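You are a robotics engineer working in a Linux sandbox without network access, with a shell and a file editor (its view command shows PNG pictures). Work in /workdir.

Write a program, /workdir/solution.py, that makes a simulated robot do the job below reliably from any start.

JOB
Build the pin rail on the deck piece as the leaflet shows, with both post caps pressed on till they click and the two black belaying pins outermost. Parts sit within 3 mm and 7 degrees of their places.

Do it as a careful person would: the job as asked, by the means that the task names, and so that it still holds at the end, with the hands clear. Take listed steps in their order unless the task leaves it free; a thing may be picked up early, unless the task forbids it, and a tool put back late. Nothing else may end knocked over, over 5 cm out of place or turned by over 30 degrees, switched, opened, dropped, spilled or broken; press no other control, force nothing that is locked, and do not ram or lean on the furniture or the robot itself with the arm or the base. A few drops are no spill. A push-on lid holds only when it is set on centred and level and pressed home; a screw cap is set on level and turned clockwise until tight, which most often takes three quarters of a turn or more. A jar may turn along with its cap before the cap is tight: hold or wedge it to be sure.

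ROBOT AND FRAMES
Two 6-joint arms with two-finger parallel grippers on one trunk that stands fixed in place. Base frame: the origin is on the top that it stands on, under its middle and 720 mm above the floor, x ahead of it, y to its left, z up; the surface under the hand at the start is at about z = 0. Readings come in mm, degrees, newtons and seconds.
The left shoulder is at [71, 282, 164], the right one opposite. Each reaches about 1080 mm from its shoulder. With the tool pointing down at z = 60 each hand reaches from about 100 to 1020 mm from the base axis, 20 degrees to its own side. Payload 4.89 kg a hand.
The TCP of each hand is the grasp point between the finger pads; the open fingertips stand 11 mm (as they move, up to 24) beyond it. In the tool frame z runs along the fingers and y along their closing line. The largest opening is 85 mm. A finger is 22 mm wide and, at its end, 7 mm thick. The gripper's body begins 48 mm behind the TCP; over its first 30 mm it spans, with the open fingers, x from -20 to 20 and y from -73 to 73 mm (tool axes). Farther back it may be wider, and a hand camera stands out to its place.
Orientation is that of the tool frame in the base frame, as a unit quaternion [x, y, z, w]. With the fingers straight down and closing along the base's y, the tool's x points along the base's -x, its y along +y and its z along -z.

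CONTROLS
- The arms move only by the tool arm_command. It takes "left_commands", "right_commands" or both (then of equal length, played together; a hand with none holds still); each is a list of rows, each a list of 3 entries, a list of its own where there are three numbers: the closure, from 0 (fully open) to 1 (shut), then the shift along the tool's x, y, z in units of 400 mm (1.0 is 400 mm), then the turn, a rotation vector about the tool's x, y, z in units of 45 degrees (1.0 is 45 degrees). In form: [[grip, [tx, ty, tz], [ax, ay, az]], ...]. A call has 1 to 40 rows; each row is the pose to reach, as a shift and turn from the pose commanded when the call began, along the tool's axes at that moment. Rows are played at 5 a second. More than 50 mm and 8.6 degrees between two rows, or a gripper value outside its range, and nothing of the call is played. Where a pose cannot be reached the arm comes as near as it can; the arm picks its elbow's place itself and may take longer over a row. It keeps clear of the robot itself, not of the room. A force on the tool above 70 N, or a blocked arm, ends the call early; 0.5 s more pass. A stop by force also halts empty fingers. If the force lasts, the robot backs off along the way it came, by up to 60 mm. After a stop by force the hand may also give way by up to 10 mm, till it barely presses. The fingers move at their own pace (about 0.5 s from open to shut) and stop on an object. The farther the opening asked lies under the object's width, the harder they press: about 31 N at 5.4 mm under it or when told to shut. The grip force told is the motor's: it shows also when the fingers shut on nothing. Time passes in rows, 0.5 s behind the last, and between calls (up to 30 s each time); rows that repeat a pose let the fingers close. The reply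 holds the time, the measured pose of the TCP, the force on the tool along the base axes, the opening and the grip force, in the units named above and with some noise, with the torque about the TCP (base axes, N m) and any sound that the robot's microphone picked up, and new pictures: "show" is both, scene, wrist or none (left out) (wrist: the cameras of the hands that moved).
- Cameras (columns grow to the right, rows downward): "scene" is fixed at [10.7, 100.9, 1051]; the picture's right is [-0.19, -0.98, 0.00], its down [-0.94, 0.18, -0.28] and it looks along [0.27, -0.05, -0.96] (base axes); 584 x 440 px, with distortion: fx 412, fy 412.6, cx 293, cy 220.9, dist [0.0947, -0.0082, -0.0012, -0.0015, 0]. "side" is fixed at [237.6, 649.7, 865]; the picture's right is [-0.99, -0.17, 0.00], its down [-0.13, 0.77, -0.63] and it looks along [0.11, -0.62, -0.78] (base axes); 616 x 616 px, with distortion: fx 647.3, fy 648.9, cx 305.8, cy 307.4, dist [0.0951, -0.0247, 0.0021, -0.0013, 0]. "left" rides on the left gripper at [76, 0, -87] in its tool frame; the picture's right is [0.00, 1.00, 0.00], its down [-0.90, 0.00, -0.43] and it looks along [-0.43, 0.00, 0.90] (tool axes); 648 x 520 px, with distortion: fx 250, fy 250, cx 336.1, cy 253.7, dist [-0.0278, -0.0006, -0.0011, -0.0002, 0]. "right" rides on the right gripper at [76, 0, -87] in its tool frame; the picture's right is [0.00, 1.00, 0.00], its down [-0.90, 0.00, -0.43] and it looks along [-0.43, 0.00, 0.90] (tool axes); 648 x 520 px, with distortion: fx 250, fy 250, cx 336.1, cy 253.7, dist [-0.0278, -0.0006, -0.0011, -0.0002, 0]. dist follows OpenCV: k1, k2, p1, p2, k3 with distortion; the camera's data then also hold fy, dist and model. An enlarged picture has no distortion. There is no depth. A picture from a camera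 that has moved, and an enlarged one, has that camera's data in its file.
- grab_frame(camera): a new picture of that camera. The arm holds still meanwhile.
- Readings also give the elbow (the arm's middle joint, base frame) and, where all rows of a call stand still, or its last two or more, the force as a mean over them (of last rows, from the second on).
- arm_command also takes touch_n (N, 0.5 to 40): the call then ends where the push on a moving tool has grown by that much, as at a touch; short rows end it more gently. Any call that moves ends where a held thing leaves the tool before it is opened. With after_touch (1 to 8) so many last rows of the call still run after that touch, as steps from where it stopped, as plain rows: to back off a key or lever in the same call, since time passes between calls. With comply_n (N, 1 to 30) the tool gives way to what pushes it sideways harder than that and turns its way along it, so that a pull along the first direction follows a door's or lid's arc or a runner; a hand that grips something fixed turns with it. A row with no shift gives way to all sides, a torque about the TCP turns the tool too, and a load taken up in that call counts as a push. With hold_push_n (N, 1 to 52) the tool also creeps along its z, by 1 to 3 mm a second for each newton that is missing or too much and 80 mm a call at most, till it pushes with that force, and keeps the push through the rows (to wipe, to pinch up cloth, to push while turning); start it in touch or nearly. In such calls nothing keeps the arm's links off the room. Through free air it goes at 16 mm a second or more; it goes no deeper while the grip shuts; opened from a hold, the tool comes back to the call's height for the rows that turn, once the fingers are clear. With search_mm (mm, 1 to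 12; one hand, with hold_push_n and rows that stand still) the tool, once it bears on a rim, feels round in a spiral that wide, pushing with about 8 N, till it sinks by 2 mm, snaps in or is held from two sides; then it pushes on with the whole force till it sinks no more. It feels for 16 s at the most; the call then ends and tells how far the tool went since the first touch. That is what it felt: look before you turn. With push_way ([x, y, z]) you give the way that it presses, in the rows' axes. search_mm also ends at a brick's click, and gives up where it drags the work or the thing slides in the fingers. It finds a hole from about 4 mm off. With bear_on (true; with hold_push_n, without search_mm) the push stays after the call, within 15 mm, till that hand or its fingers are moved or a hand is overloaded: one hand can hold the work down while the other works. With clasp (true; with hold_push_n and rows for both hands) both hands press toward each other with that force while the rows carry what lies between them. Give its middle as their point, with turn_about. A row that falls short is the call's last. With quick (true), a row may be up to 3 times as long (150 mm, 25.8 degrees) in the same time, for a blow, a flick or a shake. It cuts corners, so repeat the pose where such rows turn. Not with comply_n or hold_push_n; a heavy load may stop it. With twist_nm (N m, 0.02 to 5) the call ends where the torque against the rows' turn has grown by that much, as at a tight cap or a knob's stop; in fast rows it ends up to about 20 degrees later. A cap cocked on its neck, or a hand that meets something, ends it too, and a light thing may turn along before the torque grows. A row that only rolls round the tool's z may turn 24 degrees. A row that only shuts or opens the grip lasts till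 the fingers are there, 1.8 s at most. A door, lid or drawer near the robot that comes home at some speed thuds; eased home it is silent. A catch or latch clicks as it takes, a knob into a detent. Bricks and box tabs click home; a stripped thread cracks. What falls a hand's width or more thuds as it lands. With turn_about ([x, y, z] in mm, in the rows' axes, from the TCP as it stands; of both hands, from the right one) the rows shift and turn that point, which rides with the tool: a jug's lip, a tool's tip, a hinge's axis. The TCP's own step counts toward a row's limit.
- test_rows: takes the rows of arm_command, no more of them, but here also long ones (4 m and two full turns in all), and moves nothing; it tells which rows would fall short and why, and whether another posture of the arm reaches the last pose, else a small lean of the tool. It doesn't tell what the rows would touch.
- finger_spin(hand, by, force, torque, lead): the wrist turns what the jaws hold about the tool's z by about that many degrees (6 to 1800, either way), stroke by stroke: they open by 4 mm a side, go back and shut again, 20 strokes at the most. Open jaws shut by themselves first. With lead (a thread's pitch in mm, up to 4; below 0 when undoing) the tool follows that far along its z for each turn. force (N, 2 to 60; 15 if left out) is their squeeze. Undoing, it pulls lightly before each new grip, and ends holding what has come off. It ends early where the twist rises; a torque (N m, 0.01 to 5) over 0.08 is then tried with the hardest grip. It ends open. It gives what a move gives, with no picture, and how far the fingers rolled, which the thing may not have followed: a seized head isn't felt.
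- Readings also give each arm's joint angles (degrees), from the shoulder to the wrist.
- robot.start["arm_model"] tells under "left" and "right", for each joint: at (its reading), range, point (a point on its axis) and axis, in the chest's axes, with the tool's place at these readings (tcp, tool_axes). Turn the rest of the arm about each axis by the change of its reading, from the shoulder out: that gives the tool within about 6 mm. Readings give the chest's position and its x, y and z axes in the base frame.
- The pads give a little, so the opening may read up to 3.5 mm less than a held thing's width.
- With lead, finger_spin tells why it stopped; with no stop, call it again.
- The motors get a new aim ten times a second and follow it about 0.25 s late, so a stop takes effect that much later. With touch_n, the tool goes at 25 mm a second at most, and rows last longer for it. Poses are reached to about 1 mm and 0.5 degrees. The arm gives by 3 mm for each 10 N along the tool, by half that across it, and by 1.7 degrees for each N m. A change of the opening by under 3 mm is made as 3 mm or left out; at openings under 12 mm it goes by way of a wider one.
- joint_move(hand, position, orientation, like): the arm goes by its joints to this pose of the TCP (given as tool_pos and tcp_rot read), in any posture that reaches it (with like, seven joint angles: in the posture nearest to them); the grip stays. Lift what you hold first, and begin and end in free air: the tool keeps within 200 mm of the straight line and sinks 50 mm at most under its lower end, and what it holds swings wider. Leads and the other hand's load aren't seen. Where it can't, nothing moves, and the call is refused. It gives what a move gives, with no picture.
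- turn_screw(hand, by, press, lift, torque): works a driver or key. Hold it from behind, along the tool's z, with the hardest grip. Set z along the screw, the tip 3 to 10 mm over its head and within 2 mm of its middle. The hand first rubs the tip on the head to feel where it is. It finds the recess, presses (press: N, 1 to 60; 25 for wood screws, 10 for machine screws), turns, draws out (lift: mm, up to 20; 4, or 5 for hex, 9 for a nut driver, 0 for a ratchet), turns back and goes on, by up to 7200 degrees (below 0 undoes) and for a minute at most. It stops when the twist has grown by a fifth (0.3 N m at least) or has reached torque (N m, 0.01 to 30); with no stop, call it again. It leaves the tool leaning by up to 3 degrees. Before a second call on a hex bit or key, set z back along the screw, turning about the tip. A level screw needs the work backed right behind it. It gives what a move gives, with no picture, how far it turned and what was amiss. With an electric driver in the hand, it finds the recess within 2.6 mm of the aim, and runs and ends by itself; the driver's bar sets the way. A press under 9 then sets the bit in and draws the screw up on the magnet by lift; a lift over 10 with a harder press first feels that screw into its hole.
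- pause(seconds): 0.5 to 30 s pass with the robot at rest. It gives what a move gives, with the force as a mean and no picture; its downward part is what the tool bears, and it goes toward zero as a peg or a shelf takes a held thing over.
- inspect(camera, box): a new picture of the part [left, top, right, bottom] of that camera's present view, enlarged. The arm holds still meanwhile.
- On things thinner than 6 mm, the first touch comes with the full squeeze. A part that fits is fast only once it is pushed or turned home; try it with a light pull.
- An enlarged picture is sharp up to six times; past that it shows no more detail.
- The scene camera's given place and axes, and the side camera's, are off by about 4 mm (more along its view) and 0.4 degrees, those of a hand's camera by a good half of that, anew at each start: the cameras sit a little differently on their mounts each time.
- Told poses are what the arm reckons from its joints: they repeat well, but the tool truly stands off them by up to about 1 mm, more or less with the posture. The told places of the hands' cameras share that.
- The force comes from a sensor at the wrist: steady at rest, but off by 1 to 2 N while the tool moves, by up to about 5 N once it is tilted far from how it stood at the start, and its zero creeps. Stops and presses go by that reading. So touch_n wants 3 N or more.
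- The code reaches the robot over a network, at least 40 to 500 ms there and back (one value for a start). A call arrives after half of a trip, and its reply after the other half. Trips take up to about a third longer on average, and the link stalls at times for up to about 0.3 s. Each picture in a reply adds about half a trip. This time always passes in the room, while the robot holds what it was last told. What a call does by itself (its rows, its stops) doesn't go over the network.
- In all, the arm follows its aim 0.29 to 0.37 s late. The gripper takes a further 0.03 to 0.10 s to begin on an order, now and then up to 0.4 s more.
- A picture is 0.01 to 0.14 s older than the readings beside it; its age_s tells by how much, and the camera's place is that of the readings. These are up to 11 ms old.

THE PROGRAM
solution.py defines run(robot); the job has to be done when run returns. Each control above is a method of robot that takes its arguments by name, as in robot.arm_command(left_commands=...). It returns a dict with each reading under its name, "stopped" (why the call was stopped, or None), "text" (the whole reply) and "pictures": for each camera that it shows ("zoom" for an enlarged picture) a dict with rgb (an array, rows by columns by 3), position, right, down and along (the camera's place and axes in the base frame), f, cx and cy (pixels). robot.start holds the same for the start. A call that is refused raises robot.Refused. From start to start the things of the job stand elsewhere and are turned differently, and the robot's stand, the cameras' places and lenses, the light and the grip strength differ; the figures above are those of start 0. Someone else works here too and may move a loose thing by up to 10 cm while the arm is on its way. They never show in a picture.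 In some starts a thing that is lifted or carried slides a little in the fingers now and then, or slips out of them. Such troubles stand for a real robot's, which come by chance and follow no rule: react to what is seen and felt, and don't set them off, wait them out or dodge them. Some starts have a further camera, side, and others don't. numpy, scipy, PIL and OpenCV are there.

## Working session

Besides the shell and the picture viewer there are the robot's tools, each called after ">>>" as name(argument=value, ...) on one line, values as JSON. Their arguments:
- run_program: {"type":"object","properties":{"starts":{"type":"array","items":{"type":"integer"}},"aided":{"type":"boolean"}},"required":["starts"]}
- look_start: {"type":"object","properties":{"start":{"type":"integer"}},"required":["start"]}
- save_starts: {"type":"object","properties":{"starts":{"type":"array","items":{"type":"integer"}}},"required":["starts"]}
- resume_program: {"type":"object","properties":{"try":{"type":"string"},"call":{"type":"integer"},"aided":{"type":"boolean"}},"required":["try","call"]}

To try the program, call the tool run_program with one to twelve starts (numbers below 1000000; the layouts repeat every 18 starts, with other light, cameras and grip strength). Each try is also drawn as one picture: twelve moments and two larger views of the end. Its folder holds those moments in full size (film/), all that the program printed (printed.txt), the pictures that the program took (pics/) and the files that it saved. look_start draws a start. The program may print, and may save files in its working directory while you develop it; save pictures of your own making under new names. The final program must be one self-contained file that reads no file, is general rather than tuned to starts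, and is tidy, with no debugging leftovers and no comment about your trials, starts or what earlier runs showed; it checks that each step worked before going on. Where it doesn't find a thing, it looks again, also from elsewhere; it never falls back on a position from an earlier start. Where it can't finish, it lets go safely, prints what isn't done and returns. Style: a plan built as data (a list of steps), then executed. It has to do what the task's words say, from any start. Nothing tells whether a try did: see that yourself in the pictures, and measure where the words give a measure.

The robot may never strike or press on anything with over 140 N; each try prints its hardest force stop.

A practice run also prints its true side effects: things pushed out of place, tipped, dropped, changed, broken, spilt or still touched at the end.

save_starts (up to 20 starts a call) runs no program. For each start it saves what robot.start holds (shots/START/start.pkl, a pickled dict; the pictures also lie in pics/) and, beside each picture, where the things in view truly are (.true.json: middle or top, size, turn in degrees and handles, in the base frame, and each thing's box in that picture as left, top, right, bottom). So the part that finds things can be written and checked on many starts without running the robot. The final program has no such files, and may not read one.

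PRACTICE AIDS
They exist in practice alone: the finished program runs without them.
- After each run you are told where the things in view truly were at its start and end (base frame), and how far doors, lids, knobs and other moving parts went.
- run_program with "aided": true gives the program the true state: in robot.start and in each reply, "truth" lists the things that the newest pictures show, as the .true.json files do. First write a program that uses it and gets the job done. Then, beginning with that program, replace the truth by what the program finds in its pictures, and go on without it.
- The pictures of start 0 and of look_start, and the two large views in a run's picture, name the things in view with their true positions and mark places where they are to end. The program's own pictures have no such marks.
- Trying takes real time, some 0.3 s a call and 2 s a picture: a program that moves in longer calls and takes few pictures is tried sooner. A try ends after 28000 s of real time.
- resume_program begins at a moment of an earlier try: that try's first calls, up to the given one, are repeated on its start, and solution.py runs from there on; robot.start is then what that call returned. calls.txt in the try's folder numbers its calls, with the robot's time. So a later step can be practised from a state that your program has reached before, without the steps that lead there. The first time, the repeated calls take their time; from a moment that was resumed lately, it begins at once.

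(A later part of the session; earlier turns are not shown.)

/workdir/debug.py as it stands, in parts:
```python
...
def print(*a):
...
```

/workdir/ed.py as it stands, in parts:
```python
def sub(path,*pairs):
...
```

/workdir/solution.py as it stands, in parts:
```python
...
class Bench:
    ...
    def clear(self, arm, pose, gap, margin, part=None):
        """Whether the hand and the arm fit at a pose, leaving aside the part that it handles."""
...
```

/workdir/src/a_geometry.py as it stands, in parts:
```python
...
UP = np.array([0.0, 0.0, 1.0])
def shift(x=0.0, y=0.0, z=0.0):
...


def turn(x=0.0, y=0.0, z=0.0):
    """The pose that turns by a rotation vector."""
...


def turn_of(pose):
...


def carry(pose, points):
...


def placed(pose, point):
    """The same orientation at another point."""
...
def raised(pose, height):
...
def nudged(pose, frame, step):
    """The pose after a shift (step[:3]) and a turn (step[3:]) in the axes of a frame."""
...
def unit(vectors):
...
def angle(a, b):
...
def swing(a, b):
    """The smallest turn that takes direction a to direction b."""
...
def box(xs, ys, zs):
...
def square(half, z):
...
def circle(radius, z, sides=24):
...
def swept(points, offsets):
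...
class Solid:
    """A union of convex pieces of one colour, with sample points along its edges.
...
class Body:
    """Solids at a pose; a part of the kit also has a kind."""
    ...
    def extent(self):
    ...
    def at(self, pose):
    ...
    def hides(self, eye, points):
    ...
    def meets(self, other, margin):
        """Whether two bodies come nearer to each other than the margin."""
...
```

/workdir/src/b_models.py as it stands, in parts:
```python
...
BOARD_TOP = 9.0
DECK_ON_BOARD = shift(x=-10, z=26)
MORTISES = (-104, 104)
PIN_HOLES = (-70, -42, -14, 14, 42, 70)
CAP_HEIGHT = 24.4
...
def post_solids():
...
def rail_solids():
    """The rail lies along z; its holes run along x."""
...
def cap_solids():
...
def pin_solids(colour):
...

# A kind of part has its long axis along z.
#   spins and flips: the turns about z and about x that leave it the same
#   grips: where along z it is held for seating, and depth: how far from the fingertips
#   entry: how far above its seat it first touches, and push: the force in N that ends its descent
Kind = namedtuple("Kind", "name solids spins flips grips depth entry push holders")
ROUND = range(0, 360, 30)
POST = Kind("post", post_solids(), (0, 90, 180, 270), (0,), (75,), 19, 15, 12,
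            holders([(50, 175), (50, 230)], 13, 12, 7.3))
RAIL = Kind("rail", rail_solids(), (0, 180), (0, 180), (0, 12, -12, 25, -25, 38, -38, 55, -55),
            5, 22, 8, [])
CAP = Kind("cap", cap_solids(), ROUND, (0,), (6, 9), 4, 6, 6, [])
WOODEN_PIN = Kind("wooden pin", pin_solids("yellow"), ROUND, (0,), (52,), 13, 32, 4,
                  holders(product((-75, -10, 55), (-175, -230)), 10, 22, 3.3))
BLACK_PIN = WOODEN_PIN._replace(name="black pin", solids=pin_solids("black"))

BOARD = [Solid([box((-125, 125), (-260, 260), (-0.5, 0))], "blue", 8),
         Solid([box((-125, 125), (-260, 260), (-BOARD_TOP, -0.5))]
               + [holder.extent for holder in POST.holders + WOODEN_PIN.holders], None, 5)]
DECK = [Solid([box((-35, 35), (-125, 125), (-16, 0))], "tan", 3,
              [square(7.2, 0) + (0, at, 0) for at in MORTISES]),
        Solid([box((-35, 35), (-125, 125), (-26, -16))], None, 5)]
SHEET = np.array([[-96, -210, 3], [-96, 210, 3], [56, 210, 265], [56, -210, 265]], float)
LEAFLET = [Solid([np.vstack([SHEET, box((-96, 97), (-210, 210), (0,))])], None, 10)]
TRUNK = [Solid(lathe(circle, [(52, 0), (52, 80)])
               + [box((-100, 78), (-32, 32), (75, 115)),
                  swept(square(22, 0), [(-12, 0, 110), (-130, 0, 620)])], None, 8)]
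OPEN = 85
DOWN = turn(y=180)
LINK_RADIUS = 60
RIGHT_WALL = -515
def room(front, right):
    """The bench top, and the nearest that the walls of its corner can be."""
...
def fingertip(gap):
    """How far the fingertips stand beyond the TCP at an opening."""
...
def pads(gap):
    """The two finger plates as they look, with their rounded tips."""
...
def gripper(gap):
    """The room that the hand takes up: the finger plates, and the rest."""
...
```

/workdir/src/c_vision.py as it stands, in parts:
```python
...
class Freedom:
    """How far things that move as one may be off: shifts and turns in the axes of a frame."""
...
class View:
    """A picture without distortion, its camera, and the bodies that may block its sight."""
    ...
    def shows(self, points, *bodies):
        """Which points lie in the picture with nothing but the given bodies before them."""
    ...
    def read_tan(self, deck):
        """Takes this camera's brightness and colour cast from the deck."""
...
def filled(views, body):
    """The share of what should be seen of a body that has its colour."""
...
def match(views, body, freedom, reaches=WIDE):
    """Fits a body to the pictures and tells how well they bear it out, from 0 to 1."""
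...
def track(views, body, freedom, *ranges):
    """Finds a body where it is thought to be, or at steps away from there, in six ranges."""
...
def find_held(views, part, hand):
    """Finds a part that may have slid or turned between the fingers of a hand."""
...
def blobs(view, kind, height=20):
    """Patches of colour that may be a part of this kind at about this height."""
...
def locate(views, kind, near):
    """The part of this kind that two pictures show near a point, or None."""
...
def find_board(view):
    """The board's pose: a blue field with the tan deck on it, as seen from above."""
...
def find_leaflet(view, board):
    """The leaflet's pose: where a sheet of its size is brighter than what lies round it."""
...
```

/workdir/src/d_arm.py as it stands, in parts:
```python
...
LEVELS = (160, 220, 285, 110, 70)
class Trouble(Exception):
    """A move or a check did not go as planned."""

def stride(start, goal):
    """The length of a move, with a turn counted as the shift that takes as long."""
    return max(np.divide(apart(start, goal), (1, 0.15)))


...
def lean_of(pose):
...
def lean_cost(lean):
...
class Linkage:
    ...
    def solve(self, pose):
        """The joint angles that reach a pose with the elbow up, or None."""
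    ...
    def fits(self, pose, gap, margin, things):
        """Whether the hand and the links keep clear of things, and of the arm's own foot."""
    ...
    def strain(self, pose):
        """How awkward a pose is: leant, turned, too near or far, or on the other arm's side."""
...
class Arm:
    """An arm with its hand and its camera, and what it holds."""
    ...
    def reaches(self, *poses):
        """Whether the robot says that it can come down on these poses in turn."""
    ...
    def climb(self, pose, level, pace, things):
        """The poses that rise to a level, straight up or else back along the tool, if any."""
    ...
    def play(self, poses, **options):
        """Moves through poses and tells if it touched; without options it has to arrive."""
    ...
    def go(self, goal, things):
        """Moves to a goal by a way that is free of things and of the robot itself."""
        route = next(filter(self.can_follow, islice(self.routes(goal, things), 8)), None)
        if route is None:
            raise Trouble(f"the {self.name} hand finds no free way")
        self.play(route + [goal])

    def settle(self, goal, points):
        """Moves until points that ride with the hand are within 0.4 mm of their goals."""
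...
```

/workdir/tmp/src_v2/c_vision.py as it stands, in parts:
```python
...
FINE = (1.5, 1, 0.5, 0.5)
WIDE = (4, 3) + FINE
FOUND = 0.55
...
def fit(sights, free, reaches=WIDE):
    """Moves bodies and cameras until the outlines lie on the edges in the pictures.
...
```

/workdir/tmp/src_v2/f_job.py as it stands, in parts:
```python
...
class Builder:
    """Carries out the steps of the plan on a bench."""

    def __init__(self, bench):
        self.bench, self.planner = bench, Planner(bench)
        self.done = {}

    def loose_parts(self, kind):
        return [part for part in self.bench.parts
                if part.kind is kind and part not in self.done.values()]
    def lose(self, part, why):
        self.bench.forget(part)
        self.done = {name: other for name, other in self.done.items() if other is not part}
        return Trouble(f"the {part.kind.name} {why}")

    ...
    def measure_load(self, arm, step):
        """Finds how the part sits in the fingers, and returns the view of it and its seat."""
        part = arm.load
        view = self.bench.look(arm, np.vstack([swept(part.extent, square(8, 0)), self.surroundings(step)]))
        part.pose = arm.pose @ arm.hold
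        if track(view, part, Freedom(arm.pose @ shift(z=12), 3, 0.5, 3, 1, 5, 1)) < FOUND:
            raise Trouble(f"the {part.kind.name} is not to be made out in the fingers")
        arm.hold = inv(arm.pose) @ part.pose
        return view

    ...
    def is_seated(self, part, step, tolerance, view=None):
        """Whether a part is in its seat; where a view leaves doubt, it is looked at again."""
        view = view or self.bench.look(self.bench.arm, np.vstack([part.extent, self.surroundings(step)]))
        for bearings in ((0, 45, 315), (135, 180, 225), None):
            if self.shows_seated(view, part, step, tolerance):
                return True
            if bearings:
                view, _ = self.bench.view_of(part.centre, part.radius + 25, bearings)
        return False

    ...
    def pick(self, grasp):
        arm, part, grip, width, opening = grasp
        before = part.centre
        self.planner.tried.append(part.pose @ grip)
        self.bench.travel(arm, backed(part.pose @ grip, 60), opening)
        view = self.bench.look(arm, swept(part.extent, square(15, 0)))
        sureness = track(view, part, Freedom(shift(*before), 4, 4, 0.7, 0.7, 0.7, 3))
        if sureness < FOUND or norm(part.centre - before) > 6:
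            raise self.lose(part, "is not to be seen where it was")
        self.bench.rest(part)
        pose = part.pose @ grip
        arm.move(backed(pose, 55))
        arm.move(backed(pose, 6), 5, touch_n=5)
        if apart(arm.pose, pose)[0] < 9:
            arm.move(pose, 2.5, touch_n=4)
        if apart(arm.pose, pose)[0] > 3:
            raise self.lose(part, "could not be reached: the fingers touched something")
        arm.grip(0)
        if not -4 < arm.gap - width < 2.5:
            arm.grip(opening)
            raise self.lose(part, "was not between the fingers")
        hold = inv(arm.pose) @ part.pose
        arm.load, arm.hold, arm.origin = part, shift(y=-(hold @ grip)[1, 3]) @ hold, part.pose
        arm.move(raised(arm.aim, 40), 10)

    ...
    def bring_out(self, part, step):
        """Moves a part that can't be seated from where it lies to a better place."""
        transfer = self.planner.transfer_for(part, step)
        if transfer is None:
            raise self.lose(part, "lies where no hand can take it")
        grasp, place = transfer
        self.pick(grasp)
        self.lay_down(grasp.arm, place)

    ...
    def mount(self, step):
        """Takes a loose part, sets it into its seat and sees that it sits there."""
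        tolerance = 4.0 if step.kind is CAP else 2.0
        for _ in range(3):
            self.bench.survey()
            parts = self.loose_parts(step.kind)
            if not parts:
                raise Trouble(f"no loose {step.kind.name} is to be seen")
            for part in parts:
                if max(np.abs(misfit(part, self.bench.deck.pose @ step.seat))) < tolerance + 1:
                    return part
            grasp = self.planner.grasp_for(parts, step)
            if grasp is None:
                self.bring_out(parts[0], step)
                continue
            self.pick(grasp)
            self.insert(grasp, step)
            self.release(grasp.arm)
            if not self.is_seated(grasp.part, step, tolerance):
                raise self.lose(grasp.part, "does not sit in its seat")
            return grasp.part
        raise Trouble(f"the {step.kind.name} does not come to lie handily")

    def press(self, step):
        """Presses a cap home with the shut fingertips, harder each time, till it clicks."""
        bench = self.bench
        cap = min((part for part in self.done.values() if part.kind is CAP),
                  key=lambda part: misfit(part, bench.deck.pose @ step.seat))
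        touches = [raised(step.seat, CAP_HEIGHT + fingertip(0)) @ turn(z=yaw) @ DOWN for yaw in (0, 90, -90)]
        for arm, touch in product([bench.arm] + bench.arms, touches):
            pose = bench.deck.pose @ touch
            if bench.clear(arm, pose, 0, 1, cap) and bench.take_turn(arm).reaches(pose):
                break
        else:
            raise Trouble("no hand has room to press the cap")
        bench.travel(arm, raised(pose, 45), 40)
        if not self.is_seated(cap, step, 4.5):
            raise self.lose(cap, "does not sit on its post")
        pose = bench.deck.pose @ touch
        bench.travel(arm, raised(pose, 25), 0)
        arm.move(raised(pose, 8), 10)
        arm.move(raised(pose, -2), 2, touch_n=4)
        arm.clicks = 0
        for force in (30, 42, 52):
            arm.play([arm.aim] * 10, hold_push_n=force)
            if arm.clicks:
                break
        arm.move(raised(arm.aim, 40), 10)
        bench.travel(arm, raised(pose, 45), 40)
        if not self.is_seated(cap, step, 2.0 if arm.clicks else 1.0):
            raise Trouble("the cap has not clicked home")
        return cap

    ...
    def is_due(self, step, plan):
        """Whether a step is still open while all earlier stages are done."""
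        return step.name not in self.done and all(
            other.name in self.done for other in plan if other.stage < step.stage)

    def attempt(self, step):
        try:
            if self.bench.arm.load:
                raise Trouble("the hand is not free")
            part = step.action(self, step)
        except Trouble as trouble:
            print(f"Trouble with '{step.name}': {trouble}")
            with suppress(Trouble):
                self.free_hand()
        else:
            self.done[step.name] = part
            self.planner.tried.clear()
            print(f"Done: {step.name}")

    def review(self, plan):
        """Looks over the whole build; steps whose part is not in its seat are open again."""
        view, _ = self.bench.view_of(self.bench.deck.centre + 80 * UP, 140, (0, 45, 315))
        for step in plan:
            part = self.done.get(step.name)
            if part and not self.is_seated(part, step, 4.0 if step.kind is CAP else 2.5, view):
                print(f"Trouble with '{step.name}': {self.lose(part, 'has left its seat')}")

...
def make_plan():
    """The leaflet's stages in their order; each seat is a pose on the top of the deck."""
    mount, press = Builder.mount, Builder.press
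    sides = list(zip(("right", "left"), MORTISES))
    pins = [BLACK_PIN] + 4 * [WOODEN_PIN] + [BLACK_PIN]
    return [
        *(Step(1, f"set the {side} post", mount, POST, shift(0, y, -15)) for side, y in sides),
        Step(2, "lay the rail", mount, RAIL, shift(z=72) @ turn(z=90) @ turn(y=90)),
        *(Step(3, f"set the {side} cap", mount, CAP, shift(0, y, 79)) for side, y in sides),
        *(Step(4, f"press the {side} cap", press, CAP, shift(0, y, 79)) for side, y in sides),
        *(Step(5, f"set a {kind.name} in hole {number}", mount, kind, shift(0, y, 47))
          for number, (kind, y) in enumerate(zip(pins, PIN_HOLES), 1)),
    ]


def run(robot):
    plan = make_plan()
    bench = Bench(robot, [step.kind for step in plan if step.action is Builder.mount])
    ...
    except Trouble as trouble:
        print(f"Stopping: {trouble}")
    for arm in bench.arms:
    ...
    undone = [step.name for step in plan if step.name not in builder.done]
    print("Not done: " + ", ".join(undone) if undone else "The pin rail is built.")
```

```bash
cd /workdir && python3 - <<'E'
from ed import *
span('src/b_models.py','# A kind of part has its long axis along z.','BOARD = [Solid','''# A kind of part has its long axis along z.
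#   spins and flips: the turns about z and about x that leave it the same
#   grips: where along z it is held for seating, and depth: how far from the fingertips
#   push: the force in N that ends its descent into a seat
Kind = namedtuple("Kind", "name solids spins flips grips depth push holders")
ROUND = range(0, 360, 30)
POST = Kind("post", post_solids(), (0, 90, 180, 270), (0,), (75,), 19, 12,
            holders([(50, 175), (50, 230)], 13, 12, 7.3))
RAIL = Kind("rail", rail_solids(), (0, 180), (0, 180), (0, 18, -18, 36, -36, 55, -55), 5, 8, [])
CAP = Kind("cap", cap_solids(), ROUND, (0,), (6, 9), 4, 6, [])
WOODEN_PIN = Kind("wooden pin", pin_solids("yellow"), ROUND, (0,), (52,), 13, 4,
                  holders(product((-75, -10, 55), (-175, -230)), 10, 22, 3.3))
BLACK_PIN = WOODEN_PIN._replace(name="black pin", solids=pin_solids("black"))

''')
sub('src/b_models.py','''LEAFLET = [Solid([np.vstack([SHEET, box((-96, 97), (-210, 210), (0,))])], None, 10)]''',
'''LEAFLET = [Solid([swept(np.vstack([SHEET, box((-96, 97), (-210, 210), (0,))]), square(5, 0))],
                 None, 10)]''')
sub('src/d_arm.py','''def stride(start, goal):''','''class NoWay(Trouble):
    """A move can't be made from here; nothing has gone wrong yet."""


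def stride(start, goal):''','''raise Trouble(f"the {self.name} hand finds no free way")''','''raise NoWay(f"the {self.name} hand finds no free way")''')
E
cat > src/e_bench.py <<'E'
# ---------------------------------------------------------------- the bench

# Ways to look at a spot: the tilt of the sight, its angle to the tool, and its least length.
SIGHTS = ((16, 8, 260), (32, 8, 260), (55, 8, 320), (55, 28, 320))
# Rounds of looks for missing parts, as spots from the board's middle.
SEARCH = 2 * [[(-10, -140), (-10, 140)]] + [[(60, 400), (-170, 170), (-170, -170), (60, -400)]]


def cheapest_first(options):
    return [option[1:] for option in sorted(options, key=lambda option: option[0])]


def middle_of(points):
    return (points.min(0) + points.max(0)) / 2


class Bench:
    """What is known of the things on the bench, and how the hands get about among them."""

    def __init__(self, robot):
        self.robot = robot
        self.arms = [Arm(robot, "right"), Arm(robot, "left")]
        self.arm = self.arms[0]
        self.board, self.deck, self.leaflet = Body(BOARD), Body(DECK), Body(LEAFLET)
        self.fixtures = [self.board, self.deck, self.leaflet, Body(TRUNK)]
        self.kit, self.room, self.parts, self.hints, self.looks = [], [], [], [], []
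        self.waiting = {}

    # Getting about

    def obstacles(self, arm, part=None, as_they_stand=False):
        """All that an arm must keep clear of; plans count on the other arm waiting aside."""
        things = self.room + self.fixtures + self.parts
        for other in self.arms:
            if other is not arm:
                things += other.bodies() if as_they_stand or other.load else self.waiting[other]
        return [thing for thing in things if thing is not part]

    def waiting_place(self, arm):
        x = min(self.leaflet.pose[0, 3] - 20, 540)
        return shift(x, 470 if arm.name == "left" else -325, 370) @ DOWN

    def park(self, arm):
        if apart(arm.pose, self.waiting_place(arm))[0] > 15:
            arm.go(self.waiting_place(arm), self.obstacles(arm, arm.load, as_they_stand=True))

    def take_turn(self, arm):
        """One arm moves at a time, while the other waits aside or holds its load still."""
        for other in self.arms:
            if other is not arm and not other.load:
                self.park(other)
        return arm

    def travel(self, arm, goal, opening):
        self.arm = self.take_turn(arm)
        arm.opening = opening
        arm.go(goal, self.obstacles(arm, arm.load, as_they_stand=True))

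    def effort(self, arm, pose):
        return arm.linkage.strain(pose) + 0.6 * (arm is not self.arm)

    # Looking

    def look(self, arm, points):
        picture = arm.picture(points)
        hands = [body for each in self.arms for body in each.bodies()]
        view = View(picture, arm.mount, arm.tan, self.fixtures + self.parts + hands)
        self.looks.append((middle_of(points), view.eye))
        return view

    def staleness(self, spot, eye):
        """How much a sight is like earlier ones of the same spot, above all the last."""
        eyes = [other for seen, other in self.looks[::-1] if norm(seen - spot) < 60]
        return sum((1.5 if age else 8) * max(0, 1 - angle(other - spot, eye - spot) / 50)
                   for age, other in enumerate(eyes))

    def vantages(self, points, arms, part):
        """Arms and their poses for a fresh view of points, or of a part there, the best first."""
        spot = middle_of(points)
        radius = norm(points - spot, axis=1).max()
        probes = part.points[::25] if part else spot + np.vstack([circle(8, 5, 8), circle(25, 5, 8)])
        blockers = self.fixtures + [other for other in self.parts if other is not part]
        blockers += [body for arm in self.arms if arm.load for body in arm.bodies()]
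        options = []
        for (tilt, gaze, length), bearing in product(SIGHTS, range(0, 360, 30)):
            sight = carry(turn(z=bearing) @ turn(y=-tilt), -UP)
            eye = spot - max(length, 1.9 * radius) * sight
            hidden = np.any([blocker.hides(eye, probes) for blocker in blockers], 0)
            cost = 8 * hidden.mean() + self.staleness(spot, eye)
            for arm, yaw in product(arms, range(0, 360, 45)):
                pose = turn(z=yaw) @ DOWN
                pose = swing(carry(pose @ turn(y=-gaze), UP), sight) @ pose
                pose = shift(*eye - carry(pose, arm.camera[:3, 3])) @ pose
                options.append((cost + self.effort(arm, pose), arm, pose, eye))
        things = {arm: self.obstacles(arm) for arm in arms}
        for arm, pose, eye in cheapest_first(options):
            if arm.linkage.fits(pose, OPEN, 12, things[arm]):
                balls, ray = arm.linkage.balls(arm.linkage.solve(pose)), np.linspace(eye, spot, 12)
                if norm(balls[:, None] - ray, axis=2).min() > LINK_RADIUS + 15:
                    yield arm, pose

    def face(self, points, arms, part=None):
        """Takes one of these arms to where its camera sees points, and returns it."""
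        for arm, pose in islice(self.vantages(points, arms, part), 30):
            if self.take_turn(arm).reaches(pose):
                with suppress(NoWay):
                    self.travel(arm, pose, OPEN)
                    return arm
        raise NoWay("no hand can look there")

    def view_of(self, points, part=None):
        free = [arm for arm in self.arms if not arm.load]
        return self.look(self.face(points, free, part), points)

    # Finding the fixtures

    def find_fixtures(self, picture):
        """Finds the board, the deck and the leaflet roughly, in a fixed camera's picture."""
        view, both = View(picture), [self.board, self.deck]
        rough, results = find_board(view), []
        for yaw in (0, 180):
            self.board.pose = rough @ turn(z=yaw)
            self.deck.pose = self.board.pose @ DECK_ON_BOARD
            view.read_tan(self.deck)
            free = dict.fromkeys(both, Freedom(rough, 10, 10, 0.1, 0.1, 0.1, 3))
            sureness = fit([(view, body) for body in both], free, (15, 10, 5, 2))
            results.append((sureness, self.board.pose))
        sureness, self.board.pose = max(results, key=lambda result: result[0])
        self.deck.pose = self.board.pose @ DECK_ON_BOARD
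        contrast, self.leaflet.pose = find_leaflet(view, self.board)
        return sureness > 0.65 and contrast > 0.07

    def calibrate(self, arm):
        """Finds the deck, and from it and the open fingers how a camera sits on its hand."""
        for _ in range(4):
            points = carry(self.deck.pose, box((-70, 70), (-145, 145), (0,)))
            self.face(points, [arm])
            arm.grip(OPEN)
            far = self.look(arm, swept(points, square(20, 0)))
            near = self.look(arm, carry(arm.pose, box((-18, 18), (-52, 52), (-24, 18))))
            near.tan, near.blockers = far.read_tan(self.deck), []
            fingers = Body(pads(arm.gap), arm.pose)
            together = [self.board, self.deck, self.leaflet]
            free = dict.fromkeys(together, Freedom(self.deck.pose, 15, 15, 0.01, 0.001, 0.001, 2))
            fit([(far, self.deck)], free, (25, 15, 8, 4))
            free.update(dict.fromkeys((far, near), Freedom(near.pose, 3, 3, 3, 0.25, 0.25, 0.25)))
            if fit([(far, self.deck), (near, fingers)], free, (6,) + WIDE) > 0.75:
                arm.mount, arm.tan = inv(arm.pose @ arm.camera) @ near.pose, far.tan
                self.looks.clear()
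                return
        raise Trouble(f"the {arm.name} camera does not make out the deck and its own fingers")

    def begin(self, kit):
        """Finds the fixtures, drawing the hands back if they are in the way, and the parts."""
        reach = np.vstack([arm.linkage.balls(arm.joints) for arm in self.arms])
        cameras = [name for name in ("scene", "side") if name in self.robot.start["pictures"]]
        for attempt, camera in enumerate(cameras * 3):
            if self.find_fixtures(self.robot.grab_frame(camera=camera)["pictures"][camera]):
                break
            for arm, y in zip(self.arms, (-310, 400)):
                arm.move(raised(arm.pose, 370 - arm.pose[2, 3]))
                arm.move(shift(460 - 10 * attempt, y, 370) @ DOWN)
        else:
            raise Trouble("the board and the leaflet are not to be seen")
        self.kit = kit
        self.room = room(max(self.leaflet.extent[:, 0].max(), reach[:, 0].max() + 75),
                         min(RIGHT_WALL, reach[:, 1].min() - LINK_RADIUS - 10))
        for arm in self.arms:
            place = self.waiting_place(arm)
            self.waiting[arm] = arm.linkage.bodies(arm.linkage.solve(place), place, OPEN)
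        for arm in self.arms:
            self.calibrate(arm)
        self.survey()

    # Finding the parts

    def holders(self, kind):
        return [holder.at(self.board.pose @ holder.pose) for holder in kind.holders]

    def is_astray(self, part):
        return all(apart(part.pose, holder.pose)[0] > 5 for holder in self.holders(part.kind))

    def missing(self):
        """The kinds of which fewer parts are known than the kit has."""
        kinds = {kind.name: kind for kind in self.kit}.values()
        return [kind for kind in kinds if sum(part.kind is kind for part in self.parts)
                < sum(each is kind for each in self.kit)]

    def rest(self, part):
        """Corrects a small error in a loose part's height, so that it lies on what is under it."""
        lifts = np.arange(-4, 6, 0.25)
        supports = [self.room[0], self.board, self.deck]
        free = [not any(part.at(raised(part.pose, lift)).meets(support, 0) for support in supports)
                for lift in lifts]
        if free[-1] and not free[0]:
            part.pose = raised(part.pose, lifts[free.index(True)])

    def add(self, part, views):
        """Takes note of a part unless it is one that is known already, and tells if it did."""
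        if not part or any(norm(part.centre - other.centre) < 8 for other in self.parts):
            return False
        self.rest(part)
        self.parts.append(part)
        for view in views:
            view.blockers.append(part)
        return True

    def forget(self, part):
        """Marks a part as one that has to be found again."""
        self.parts.remove(part)
        self.hints.append((part.kind, np.minimum(part.centre, (np.inf, np.inf, 30))))

    def check_holders(self, views):
        for view, kind in product(views, self.missing()):
            for holder in self.holders(kind):
                part = Body(kind.solids, holder.pose, kind)
                freedom = Freedom(part.pose, 1.5, 1.5, 0.3, 0.5, 0.5, 0.5)
                if filled([view], part) > 0.5 and match([view], part, freedom, FINE) > 0.7:
                    self.add(part, views)

    def examine(self, kind, spot):
        """Looks at a spot from two sides; returns the part of this kind that is there, or None."""
        points = spot + circle(1.15 * Body(kind.solids).radius + 45, 0)
        with suppress(NoWay):
            first = self.view_of(points)
            if any(blobs(first, kind, spot[2])):
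                return locate([first, self.view_of(points)], kind, spot)
        return None

    def search(self, spots):
        """Looks round these spots, and more closely at all that may be a missing part."""
        views = []
        for spot in spots:
            with suppress(NoWay):
                views.append(self.view_of(spot + circle(200, 0)))
        self.check_holders(views)
        for kind in self.missing():
            misses = []
            while any(each is kind for each in self.missing()) and len(misses) < 3:
                fresh = [blob for view in views for blob in blobs(view, kind)
                         if blob.likeness > -0.5 and blob.spot[0] > 0 and abs(blob.spot[1]) < 560
                         and all(norm(blob.spot - miss) > 30 for miss in misses)]
                if not fresh:
                    break
                spot = max(fresh, key=lambda blob: blob.likeness).spot
                if not self.add(self.examine(kind, spot), views):
                    misses.append(spot)

    def survey(self):
        """Looks for the missing parts: where they were last seen, then in ever wider rounds."""
        rounds = [[spot] for _, spot in self.hints]
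        rounds += [[self.board.pose[:3, 3] + (x, y, 0) for x, y in spots] for spots in SEARCH]
        self.hints.clear()
        for spots in rounds:
            if self.missing():
                self.search(spots)


E
cat > src/f_planner.py <<'E'
# ---------------------------------------------------------------- choosing a move

HOVER = 20
LET_GO = 7
MOST_LEAN = 70
LEANS = range(-165, 180, 15)
# Where the fingertips' middle may be instead of right on a part: to the side, and how deep.
LIGHT_HOLDS = ((0, 3.5), (4, 7), (6, 5), (7.5, 3.5), (1.5, 3), (-1.5, 3), (-6, 3.5))

# grip: the tool's pose on the part     opening: the gap before     back: the way in and out
Grasp = namedtuple("Grasp", "arm part grip opening back")


def span(part, grip):
    """A part's width between the fingers."""
    return round(np.ptp(part.corners @ grip[:3, 1]))


def upward(pose):
    """The direction that leads up in the plane of a tool's finger plates."""
    return unit(UP - pose[2, 1] * pose[:3, 1])


def grips(part, way, height):
    """The tool's poses on a part for one direction and height, the firmest first."""
    kind, downhill = part.kind, -np.sign((part.pose @ way)[2, 0])
    holds = [(0, kind.depth), (0, kind.depth / 2 + 1), *LIGHT_HOLDS]
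    if kind is RAIL:
        holds += [(0, 1), (0, -1)]
    tip = fingertip(span(part, way))
    return [shift(z=height) @ way @ shift(-across * downhill, 0, depth - tip)
            for across, depth in holds]


class Seat:
    """Where a kind of part fits into a base, and how high over that it first touches."""

    most_tip = 0

    def __init__(self, kind, base, place, entry, most_lean=MOST_LEAN):
        self.kind, self.base, self.place = kind, base, place
        self.entry, self.most_lean = entry, most_lean
        self.twists = [turn(x=flip) @ turn(z=spin) for flip in kind.flips for spin in kind.spins]

    @property
    def pose(self):
        return self.base.pose @ self.place

    @property
    def part(self):
        return Body(self.kind.solids, self.pose, self.kind)

    @property
    def mouth(self):
        """Points round the mouth of the seat, for a picture to take in."""
        return self.pose[:3, 3] + circle(38 if self.kind is POST else 25, self.entry)

    def ways(self):
        """The directions from which fingers may shut on the part, with heights and costs."""
        return [(turn(z=spin) @ turn(y=180 + lean), self.kind.grips, 0)
                for spin, lean in product(self.kind.spins, LEANS)]

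    def least_lean(self, way):
        return max(0, min(lean_of(self.pose @ twist @ way) for twist in self.twists) - self.most_tip)

    def poses(self, grip):
        """The poses in which a part held by a grip may be let go here, each with its cost."""
        return [(self.pose @ twist, 0) for twist in self.twists
                if lean_of(self.pose @ twist @ grip) < self.most_lean + self.most_tip]


class Place(Seat):
    """A place in the open, into which a part falls when it is put down a little tipped."""

    def __init__(self, kind, base, place, most_tip):
        super().__init__(kind, base, place, entry=20)
        self.most_tip = most_tip

    def ways(self):
        low, high = self.part.ends[:, 2]
        heights = sorted(np.linspace(low + 7, high - 7, round((high - low) ** 0.5 / 1.7)),
                         key=lambda height: abs(height - self.kind.grips[0]))
        spins = [turn(z=spin) for spin in range(0, 360, 15)]
        across = [(spin @ turn(y=180 + lean), heights, 0) for spin, lean in product(spins, LEANS)]
        return across + [(spin @ turn(x=side), [(low + high) / 2], 2)
                         for spin, side in product(spins, (90, -90)) if high - low < OPEN - 20]

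    def poses(self, grip):
        part, results = self.part, []
        for (pose, _), share in product(super().poses(grip), (0, 1 / 3, 2 / 3, 1)):
            hand = pose @ grip
            tip = unit(np.cross(hand[:3, 2], -UP)) * share * min(self.most_tip, lean_of(hand))
            tipped = nudged(pose, shift(*part.centre), (0, 0, 0, *tip))
            fall = BOARD_TOP - carry(tipped, part.corners)[:, 2].min()
            if lean_of(tipped @ grip) < self.most_lean and fall < 30:
                results.append((raised(tipped, fall), fall / 3))
        return results


class Planner:
    """Chooses how to take hold of parts, with regard to where they are to go."""

    def __init__(self, bench):
        self.bench = bench
        self.tried = []

    def setbacks(self, pose):
        """How often the hand has already tried much the same pose."""
        return sum(distance < 40 and degrees < 20
                   for distance, degrees in (apart(pose, other) for other in self.tried))

    # Where a part may go on its way

    def places(self, part, upright=False):
        """Places on the board where a part can lie or stand, the most open first."""
        bench = self.bench
        things = [thing for thing in bench.fixtures + bench.parts if thing not in (part, bench.board)]
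        things += bench.holders(POST) + bench.holders(WOODEN_PIN)
        attitude = (np.eye(4) if upright else turn(y=90)) @ shift(*-part.middle)
        attitude = raised(attitude, -carry(attitude, part.corners)[:, 2].min())
        options = []
        for x, y, yaw in product((-85, -45, 0, 80), range(-220, 221, 55),
                                 (0,) if upright else range(0, 360, 45)):
            pose = shift(x, y) @ turn(z=yaw) @ attitude
            axis = carry(pose, np.linspace(*part.ends, 13))
            probes = carry(bench.board.pose, swept(axis, [(0, 0, 0), (0, 0, 80)]))
            space = min(thing.distance(probes, 70).min() for thing in things)
            if space > 25 and (abs(axis[:, :2]) < (115, 250)).all():
                options.append((-space, Place(part.kind, bench.board, pose, 21 if upright else 45)))
        return [place for place, in cheapest_first(options)]

    def stands(self, part):
        """Where a part can be stood upright, to be taken again from above."""
        if part.kind is CAP:
            return self.places(part, upright=True)[:6]
        seats = [Seat(part.kind, holder, np.eye(4), holder.ends[1, 2])
                 for holder in self.bench.holders(part.kind)]
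        others = [other for other in self.bench.parts if other is not part]
        return [seat for seat in seats if not any(seat.part.meets(other, 3) for other in others)]

    def handy_places(self, part, seat):
        """Places from which a part that lies there can be seated or stood upright."""
        def is_handy(place):
            pose, part.pose = part.pose, place.pose
            found = any(self.grasps([part], [seat])) or any(self.grasps([part], self.stands(part)))
            part.pose = pose
            return found

        return list(islice(filter(is_handy, self.places(part)[:40]), 12))

    # How it may be held

    def endings(self, arm, part, grip, goals):
        """Goals and a held part's poses there that leave room for the hand, the easiest first."""
        things, width = self.bench.obstacles(arm, part), span(part, grip)
        options = [(cost + arm.linkage.strain(pose @ grip), goal, pose)
                   for goal in goals for pose, cost in goal.poses(grip)]
        for goal, pose in cheapest_first(options)[:40]:
            if all(arm.linkage.fits(raised(pose @ grip, height), width + more, 0.5, things)
                   for height, more in ((0, LET_GO), (0, 0), (goal.entry + HOVER, LET_GO))):
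                yield goal, pose

    def reachable_endings(self, arm, part, grip, goals):
        for goal, pose in islice(self.endings(arm, part, grip, goals), 6):
            hand = pose @ grip
            if self.bench.take_turn(arm).reaches(raised(hand, goal.entry + HOVER), hand):
                yield goal, pose

    def grasp_by(self, arm, part, grip):
        """The grasp with which a hand can come to a grip and shut there, or None."""
        things, pose, width = self.bench.obstacles(arm, part), part.pose @ grip, span(part, grip)
        if (not arm.linkage.fits(pose, width, 0.7, things)
                or Body(gripper(width + 4), pose).meets(part, 1)):
            return None
        for back, more in product((upward(pose), -pose[:3, 2]), (20, 12, 7)):
            if all(arm.linkage.fits(shift(*far * back) @ pose, width + more, 0.7, things)
                   for far in (0, 15, 35, 60)):
                return Grasp(arm, part, grip, width + more, back)
        return None

    def options(self, part, goal):
        """The arms and grips worth trying, each with its cost and the group that it is in."""
        for number, (way, heights, cost) in enumerate(goal.ways()):
            pose = part.pose @ way
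            if (lean_of(pose) > MOST_LEAN or abs(pose[2, 1]) > 0.75
                    or (lean := goal.least_lean(way)) > goal.most_lean - 3):
                continue
            for (rank, height), arm in product(enumerate(heights), self.bench.arms):
                pose = part.pose @ shift(z=height) @ way
                total = (cost + lean_cost(lean) + self.bench.effort(arm, pose) + 0.3 * rank
                         + 2 * self.setbacks(pose))
                for lightness, grip in enumerate(grips(part, way, height)):
                    yield total + 0.25 * lightness, (arm, part, number, rank), grip

    def grasps(self, parts, goals):
        """Grasps that fit and that serve one of these like goals, the easiest first."""
        options = [option for part in parts if goals for option in self.options(part, goals[0])]
        served = set()
        for group, grip in cheapest_first(options):
            grasp = group not in served and self.grasp_by(*group[:2], grip)
            if grasp and any(self.endings(*grasp[:3], goals)):
                served.add(group)
                yield grasp

    def stages(self, parts, seat):
        """Parts with goals for them: the seat itself, then stands, then handier places."""
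        yield parts, [seat]
        for part in parts:
            yield [part], self.stands(part)
        for part in parts:
            yield [part], self.handy_places(part, seat)

    def next_move(self, parts, seat):
        """A grasp and a goal that bring a part nearer to a seat, or None; strays go first."""
        strays = [part for part in parts if self.bench.is_astray(part)]
        for group in (strays, [part for part in parts if part not in strays]):
            for some, goals in self.stages(group, seat):
                for grasp in self.grasps(some, goals):
                    arm, part, grip, _, back = grasp
                    pose = part.pose @ grip
                    if self.bench.take_turn(arm).reaches(shift(*60 * back) @ pose, pose):
                        for goal, _ in self.reachable_endings(arm, part, grip, goals):
                            return grasp, goal
        return None


E
rm src/f_job.py; cat > src/g_job.py <<'E'
# ---------------------------------------------------------------- building

PECKS = ((0, 0), (0, 0), (0, 0.8), (0.7, -0.4), (-0.7, -0.4))
Step = namedtuple("Step", "stage name action seat")


def misfit(part, pose):
    """How far a part's ends are from their places at a pose: sideways, and upward."""
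    errors = min((carry(part.pose, part.ends) - carry(pose @ turn(x=flip), part.ends)
                  for flip in part.kind.flips), key=norm)
    return norm(errors[:, :2], axis=1).max(), errors[:, 2].max()


def shows_at(view, part, pose, tolerance):
    """Whether a view shows a part at a pose, and no higher than a tolerance over it."""
    known, part.pose = part.pose, pose
    sureness = match([view], part, Freedom(shift(*part.centre), 0.5, 0.5, 3, 0.7, 0.7, 0.5))
    sideways, height = misfit(part, pose)
    part.pose = known
    return sureness > FOUND and sideways < 2.5 and height < tolerance


class Builder:
    """Carries out the steps of the plan on a bench."""

    def __init__(self, bench):
        self.bench, self.planner = bench, Planner(bench)
        self.done = {}

    @property
    def built(self):
        return [self.bench.deck, *dict.fromkeys(self.done.values())]

    def loose_parts(self, kind):
        return [part for part in self.bench.parts if part.kind is kind and part not in self.built]

    def lose(self, part, why):
        self.bench.forget(part)
        self.done = {name: other for name, other in self.done.items() if other is not part}
        return Trouble(f"the {part.kind.name} {why}")

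    # Measuring

    def slide_build(self, move, share=1.0):
        """Moves the deck and all on it along the board, by a share of a move."""
        frame = self.bench.deck.pose
        change = inv(frame) @ move @ frame
        step = share * np.r_[change[:2, 3], 0, 0, 0, turn_of(change)[2]]
        for body in self.built:
            body.pose = nudged(body.pose, frame, step)

    def find_deck(self):
        """Looks whether the deck has been moved, and takes note of it."""
        deck = self.bench.deck
        view, known = self.bench.view_of(deck.centre + circle(200, 0)), deck.pose
        steps = range(-100, 101, 10)
        sureness = track([view], deck, Freedom(known, 5, 5, 0.01, 0.01, 0.01, 3),
                         steps, steps, [0], [0], [0], range(-30, 31, 10))
        move, deck.pose = deck.pose @ inv(known), known
        if sureness > 0.7:
            self.slide_build(move)

    def sight(self, view, seat):
        """A seat's pose as a view has it: from all that is firm round it, then from its rim."""
        start, on_deck = view.pose, seat.base is self.bench.deck
        firm = [body for body in self.built if not body.kind or body.kind.spins is not ROUND]
        marks = firm if on_deck else self.bench.holders(seat.kind)
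        rim = [body for body in marks if body.meets(seat.part, 3)]
        frame = raised(placed(np.eye(4), seat.pose[:3, 3]), seat.entry)
        for bodies, freedom in ((marks, Freedom(frame, 2, 2, 0.7, 0.15, 0.15, 0.4)),
                                (rim, Freedom(frame, 0.5, 0.5, 0.01, 0.01, 0.01, 0.1))):
            before = view.pose
            if fit([(view, body) for body in bodies], {view: freedom}) < FOUND:
                view.pose = before
        move, view.pose = start @ inv(view.pose), start
        seen = move @ seat.pose
        if on_deck:
            self.slide_build(move, 0.5)
        return seen

    def measure(self, arm, seat, doubtful):
        """Finds how the held part sits in the fingers; returns the seat as this hand sees it.

        A hand's own camera can hardly tell how far off the part is, so in doubt the other helps.
        """
        part = arm.load
        points = np.vstack([swept(part.extent, box((-8, 8), (-8, 8), (0, 10))), seat.mouth])
        view = self.bench.look(arm, points)
        expected = part.pose = arm.pose @ arm.hold
        sureness = find_held([view], part, arm.pose)
        seen = self.sight(view, seat)
        leaning = part.kind is not RAIL and lean_of(arm.pose) > 10
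        if doubtful or leaning or sureness < 0.7 or norm(misfit(part, expected)) > 2.5:
            with suppress(NoWay):
                other = self.bench.view_of(swept(points, box(*3 * [(-15, 15)])), part)
                other.pose = seen @ inv(self.sight(other, seat)) @ other.pose
                sureness = find_held([view, other], part, arm.pose)
        if sureness < FOUND:
            raise Trouble(f"the {part.kind.name} is not to be made out in the fingers")
        arm.hold = inv(arm.pose) @ part.pose
        return seen

    def is_seated(self, part, seat, tolerance, view=None):
        """Whether a part is in its seat; where a view leaves doubt, it is looked at again."""
        part.pose = seat.pose
        points = np.vstack([part.extent, seat.mouth])
        view = view or self.bench.look(self.bench.arm, points)
        for looks_left in (2, 1, 0):
            seated = shows_at(view, part, self.sight(view, seat), tolerance)
            part.pose = seat.pose
            if seated or not looks_left:
                break
            view = self.bench.view_of(points, part)
        return seated

    # Handling

    def confirm(self, arm, part):
        """Sees that a part is still where it was, and takes its place from this hand's camera."""
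        view, known = self.bench.look(arm, swept(part.extent, square(15, 0))), part.at(part.pose)
        if track([view], part, Freedom(shift(*part.centre), 4, 4, 0.7, 0.7, 0.7, 3)) > FOUND:
            gone = norm(part.centre - known.centre) > 6
            self.bench.rest(part)
        else:
            part.pose = known.pose
            gone = filled([view], part) < 0.5 and view.shows(part.points, part).mean() > 0.3
        if gone:
            raise self.lose(part, "is not to be seen where it was")

    def pick(self, grasp):
        arm, part, grip, opening, back = grasp
        self.planner.tried.append(part.pose @ grip)
        self.bench.travel(arm, shift(*60 * back) @ part.pose @ grip, opening)
        self.confirm(arm, part)
        pose = part.pose @ grip
        arm.move(shift(*55 * back) @ pose)
        arm.move(shift(*6 * back) @ pose, 5, touch_n=5)
        if apart(arm.pose, pose)[0] < 9:
            arm.move(pose, 2.5, touch_n=4)
        arrived = apart(arm.pose, pose)[0] < 3
        if arrived:
            arm.grip(0)
        if arrived and 3 < arm.gap < span(part, grip) + 3:
            hold = inv(arm.pose) @ part.pose
            arm.load, arm.hold = part, shift(y=-(hold @ grip)[1, 3]) @ hold
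        else:
            arm.grip(opening)
        arm.move(shift(*45 * back) @ pose, 10)
        if not arm.load:
            raise self.lose(part, "was not between the fingers" if arrived
                            else "was not reached, as the fingers touched something")

    def hover(self, arm, goals):
        """Carries the held part over one of these goals; returns it and the part's pose there."""
        for goal, pose in self.planner.reachable_endings(arm, arm.load, inv(arm.hold), goals):
            above = raised(pose @ inv(arm.hold), goal.entry + HOVER)
            with suppress(NoWay):
                if stride(arm.pose, above) > 40:
                    self.bench.travel(arm, above, 0)
                elif stride(arm.pose, above) > 5:
                    arm.move(above, 10)
                self.bench.arm = arm
                return goal, pose
        raise NoWay(f"the hand has no room for the {arm.load.kind.name} as it is held")

    def lower(self, arm, pose, entry):
        """Lowers the held part till it bears, jiggling it; tells if it came down to a pose."""
        goal, height = pose @ inv(arm.hold), entry + 3
        arm.settle(raised(goal, height), arm.load.extent)
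        for peck, (x, y) in enumerate(PECKS):
            jiggle = np.roll(circle(0.5, 0, 4), peck, 0)
            poses = [shift(*jiggle[k % 4] * (z > 1.5) + (x, y, z)) @ goal
                     for k, z in enumerate(np.arange(height, -9, -1.2))]
            arm.play(poses, touch_n=arm.load.kind.push)
            height = misfit(arm.load, pose)[1] + 1.5
            if height < 4.5:
                return True
        return False

    def insert(self, arm, seat):
        """Brings the held part from over a seat into it, measuring anew before each try."""
        part = arm.load
        for attempt in range(5):
            seen, start = self.measure(arm, seat, doubtful=attempt > 0), arm.pose
            pose = seen @ inv(seat.pose) @ self.hover(arm, [seat])[1]
            if stride(arm.pose, start) > 40:
                continue
            if self.lower(arm, pose, seat.entry):
                view = self.bench.look(arm, np.vstack([part.extent, seat.mouth]))
                pushed = self.sight(view, seat)
                if shows_at(view, part, pushed, 3):
                    relief = (seen - pushed)[:2, 3]
                    if norm(relief) > 1:
                        arm.move(shift(*relief) @ arm.aim)
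                    return
            arm.move(raised(arm.aim, seat.entry + HOVER - misfit(part, pose)[1]), 5)
        raise Trouble(f"the {part.kind.name} does not go into its seat")

    def release(self, arm):
        part, arm.load = arm.load, None
        arm.grip(max(round(arm.gap), span(part, inv(arm.hold))) + LET_GO)
        arm.move(shift(*50 * upward(arm.aim)) @ arm.aim, 12)

    def put_down(self, arm, depth):
        """Lowers the held part till it touches, and lets it go."""
        arm.move(raised(arm.aim, -depth), 3, touch_n=4)
        self.bench.forget(arm.load)
        self.release(arm)

    def deliver(self, arm, goals):
        """Leaves the held part at one of these goals."""
        part, (goal, _) = arm.load, self.hover(arm, goals)
        if isinstance(goal, Place):
            self.put_down(arm, goal.entry + HOVER + 30)
            return
        self.insert(arm, goal)
        self.release(arm)
        if not self.is_seated(part, goal, 2.0):
            raise self.lose(part, "does not sit in its seat")

    def free_hand(self, arm):
        """After trouble: a part that is still held is put down, and the hand draws back."""
        ways = (lambda: arm.grip(0),
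                lambda: self.deliver(arm, self.planner.stands(arm.load)),
                lambda: self.deliver(arm, self.planner.places(arm.load)[:24]),
                lambda: self.put_down(arm, arm.pose[2, 3]))
        for way in ways:
            if arm.load:
                with suppress(Trouble):
                    way()
            if arm.load and arm.gap < 2.5:
                self.bench.forget(arm.load)
                arm.load = None
        things = self.bench.obstacles(arm, arm.load, as_they_stand=True)
        with suppress(Trouble):
            if not arm.climb(arm.aim, LEVELS[0], 30, things):
                arm.move(arm.aim @ shift(z=-40), 5, touch_n=6)

    # The actions that steps name

    def mount(self, seat):
        """Takes a loose part, by way of a handier place if need be, and sets it into a seat."""
        name = seat.kind.name
        for _ in range(4):
            if self.bench.hints or not self.loose_parts(seat.kind):
                self.bench.survey()
            parts = self.loose_parts(seat.kind)
            if not parts:
                raise Trouble(f"no loose {name} is to be seen")
            for part in parts:
                if norm(misfit(part, seat.pose)) < 4:
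                    if self.is_seated(part, seat, 2.0):
                        return part
                    raise self.lose(part, "does not sit in its seat")
            move = self.planner.next_move(parts, seat)
            if move is None:
                raise self.lose(parts[0], "lies where no hand can take it")
            grasp, goal = move
            self.pick(grasp)
            self.deliver(grasp.arm, [goal])
            if goal is seat:
                return grasp.part
        raise Trouble(f"the {name} does not come to lie handily")

    def press(self, seat):
        """Presses a cap home with the shut fingertips, harder each time, till it clicks."""
        bench = self.bench
        cap = min((part for part in self.built if part.kind is CAP),
                  key=lambda part: misfit(part, seat.pose))
        touches = [shift(z=CAP_HEIGHT + fingertip(0)) @ turn(z=yaw) @ DOWN for yaw in (0, 90, -90)]
        for arm, touch in cheapest_first((bench.effort(arm, seat.pose @ touch), arm, touch)
                                         for arm, touch in product(bench.arms, touches)):
            pose = seat.pose @ touch
            if (arm.linkage.fits(pose, 0, 1, bench.obstacles(arm, cap))
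                    and bench.take_turn(arm).reaches(pose)):
                break
        else:
            raise Trouble("no hand has room to press the cap")
        bench.travel(arm, raised(pose, 45), 40)
        if not self.is_seated(cap, seat, 4.5):
            raise self.lose(cap, "does not sit on its post")
        pose = seat.pose @ touch
        bench.travel(arm, raised(pose, 25), 0)
        arm.move(raised(pose, 8), 10)
        arm.move(raised(pose, -2), 2, touch_n=4)
        arm.clicks = 0
        for force in (30, 42, 52):
            arm.play([arm.aim] * 10, hold_push_n=force)
            if arm.clicks:
                break
        arm.move(raised(arm.aim, 40), 10)
        bench.travel(arm, raised(pose, 45), 40)
        if not self.is_seated(cap, seat, 2.0 if arm.clicks else 1.0):
            raise Trouble("the cap has not clicked home")
        return cap

    # Carrying out

    def is_due(self, step, plan):
        """Whether a step is still open while all earlier stages are done."""
        return step.name not in self.done and all(
            other.name in self.done for other in plan if other.stage < step.stage)

    def attempt(self, step, number):
        try:
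            if number > 1:
                self.find_deck()
            part = step.action(self, step.seat)
        except Trouble as trouble:
            print(f"Trouble with '{step.name}': {trouble}")
            for arm in self.bench.arms:
                self.free_hand(arm)
        else:
            self.done[step.name] = part
            self.planner.tried.clear()
            self.bench.looks.clear()
            print(f"Done: {step.name}")

    def review(self, plan):
        """Looks over the whole build; steps whose part is not in its seat are open again."""
        view = self.bench.view_of(np.vstack([body.extent for body in self.built]))
        for step in plan:
            part = self.done.get(step.name)
            if part and not self.is_seated(part, step.seat, 3.0, view):
                print(f"Trouble with '{step.name}': {self.lose(part, 'has left its seat')}")

    def carry_out(self, plan, rounds=3, tries=5):
        for _ in range(rounds):
            for step, number in product(plan, range(tries)):
                if self.is_due(step, plan):
                    self.attempt(step, number)
            self.review(plan)
            if len(self.done) == len(plan):
                return


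def make_plan(deck):
    """The leaflet's stages in their order; each seat is a pose on the top of the deck."""
    mount, press = Builder.mount, Builder.press
    sides = list(zip(("right", "left"), MORTISES))
    pins = [BLACK_PIN] + 4 * [WOODEN_PIN] + [BLACK_PIN]
    return [
        *(Step(1, f"set the {side} post", mount, Seat(POST, deck, shift(0, y, -15), entry=15))
          for side, y in sides),
        Step(2, "lay the rail", mount,
             Seat(RAIL, deck, shift(z=72) @ turn(z=90) @ turn(y=90), entry=22, most_lean=50)),
        *(Step(3, f"set the {side} cap", mount,
               Seat(CAP, deck, shift(0, y, 81), entry=6, most_lean=25)) for side, y in sides),
        *(Step(4, f"press the {side} cap", press, Seat(CAP, deck, shift(0, y, 79), entry=8))
          for side, y in sides),
        *(Step(5, f"set a {kind.name} in hole {number}", mount,
               Seat(kind, deck, shift(0, y, 47), entry=32, most_lean=25))
          for number, (kind, y) in enumerate(zip(pins, PIN_HOLES), 1)),
    ]


def run(robot):
    bench = Bench(robot)
    plan, builder = make_plan(bench.deck), Builder(bench)
    try:
        bench.begin([step.seat.kind for step in plan if step.action is Builder.mount])
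        builder.carry_out(plan)
    except Trouble as trouble:
        print(f"Stopping: {trouble}")
    for arm in bench.arms:
        with suppress(Trouble):
            bench.park(arm)
    undone = [step.name for step in plan if step.name not in builder.done]
    print("Not done: " + ", ".join(undone) if undone else "The pin rail is built.")
E
./build.sh
```

```text
1842 solution.py
```

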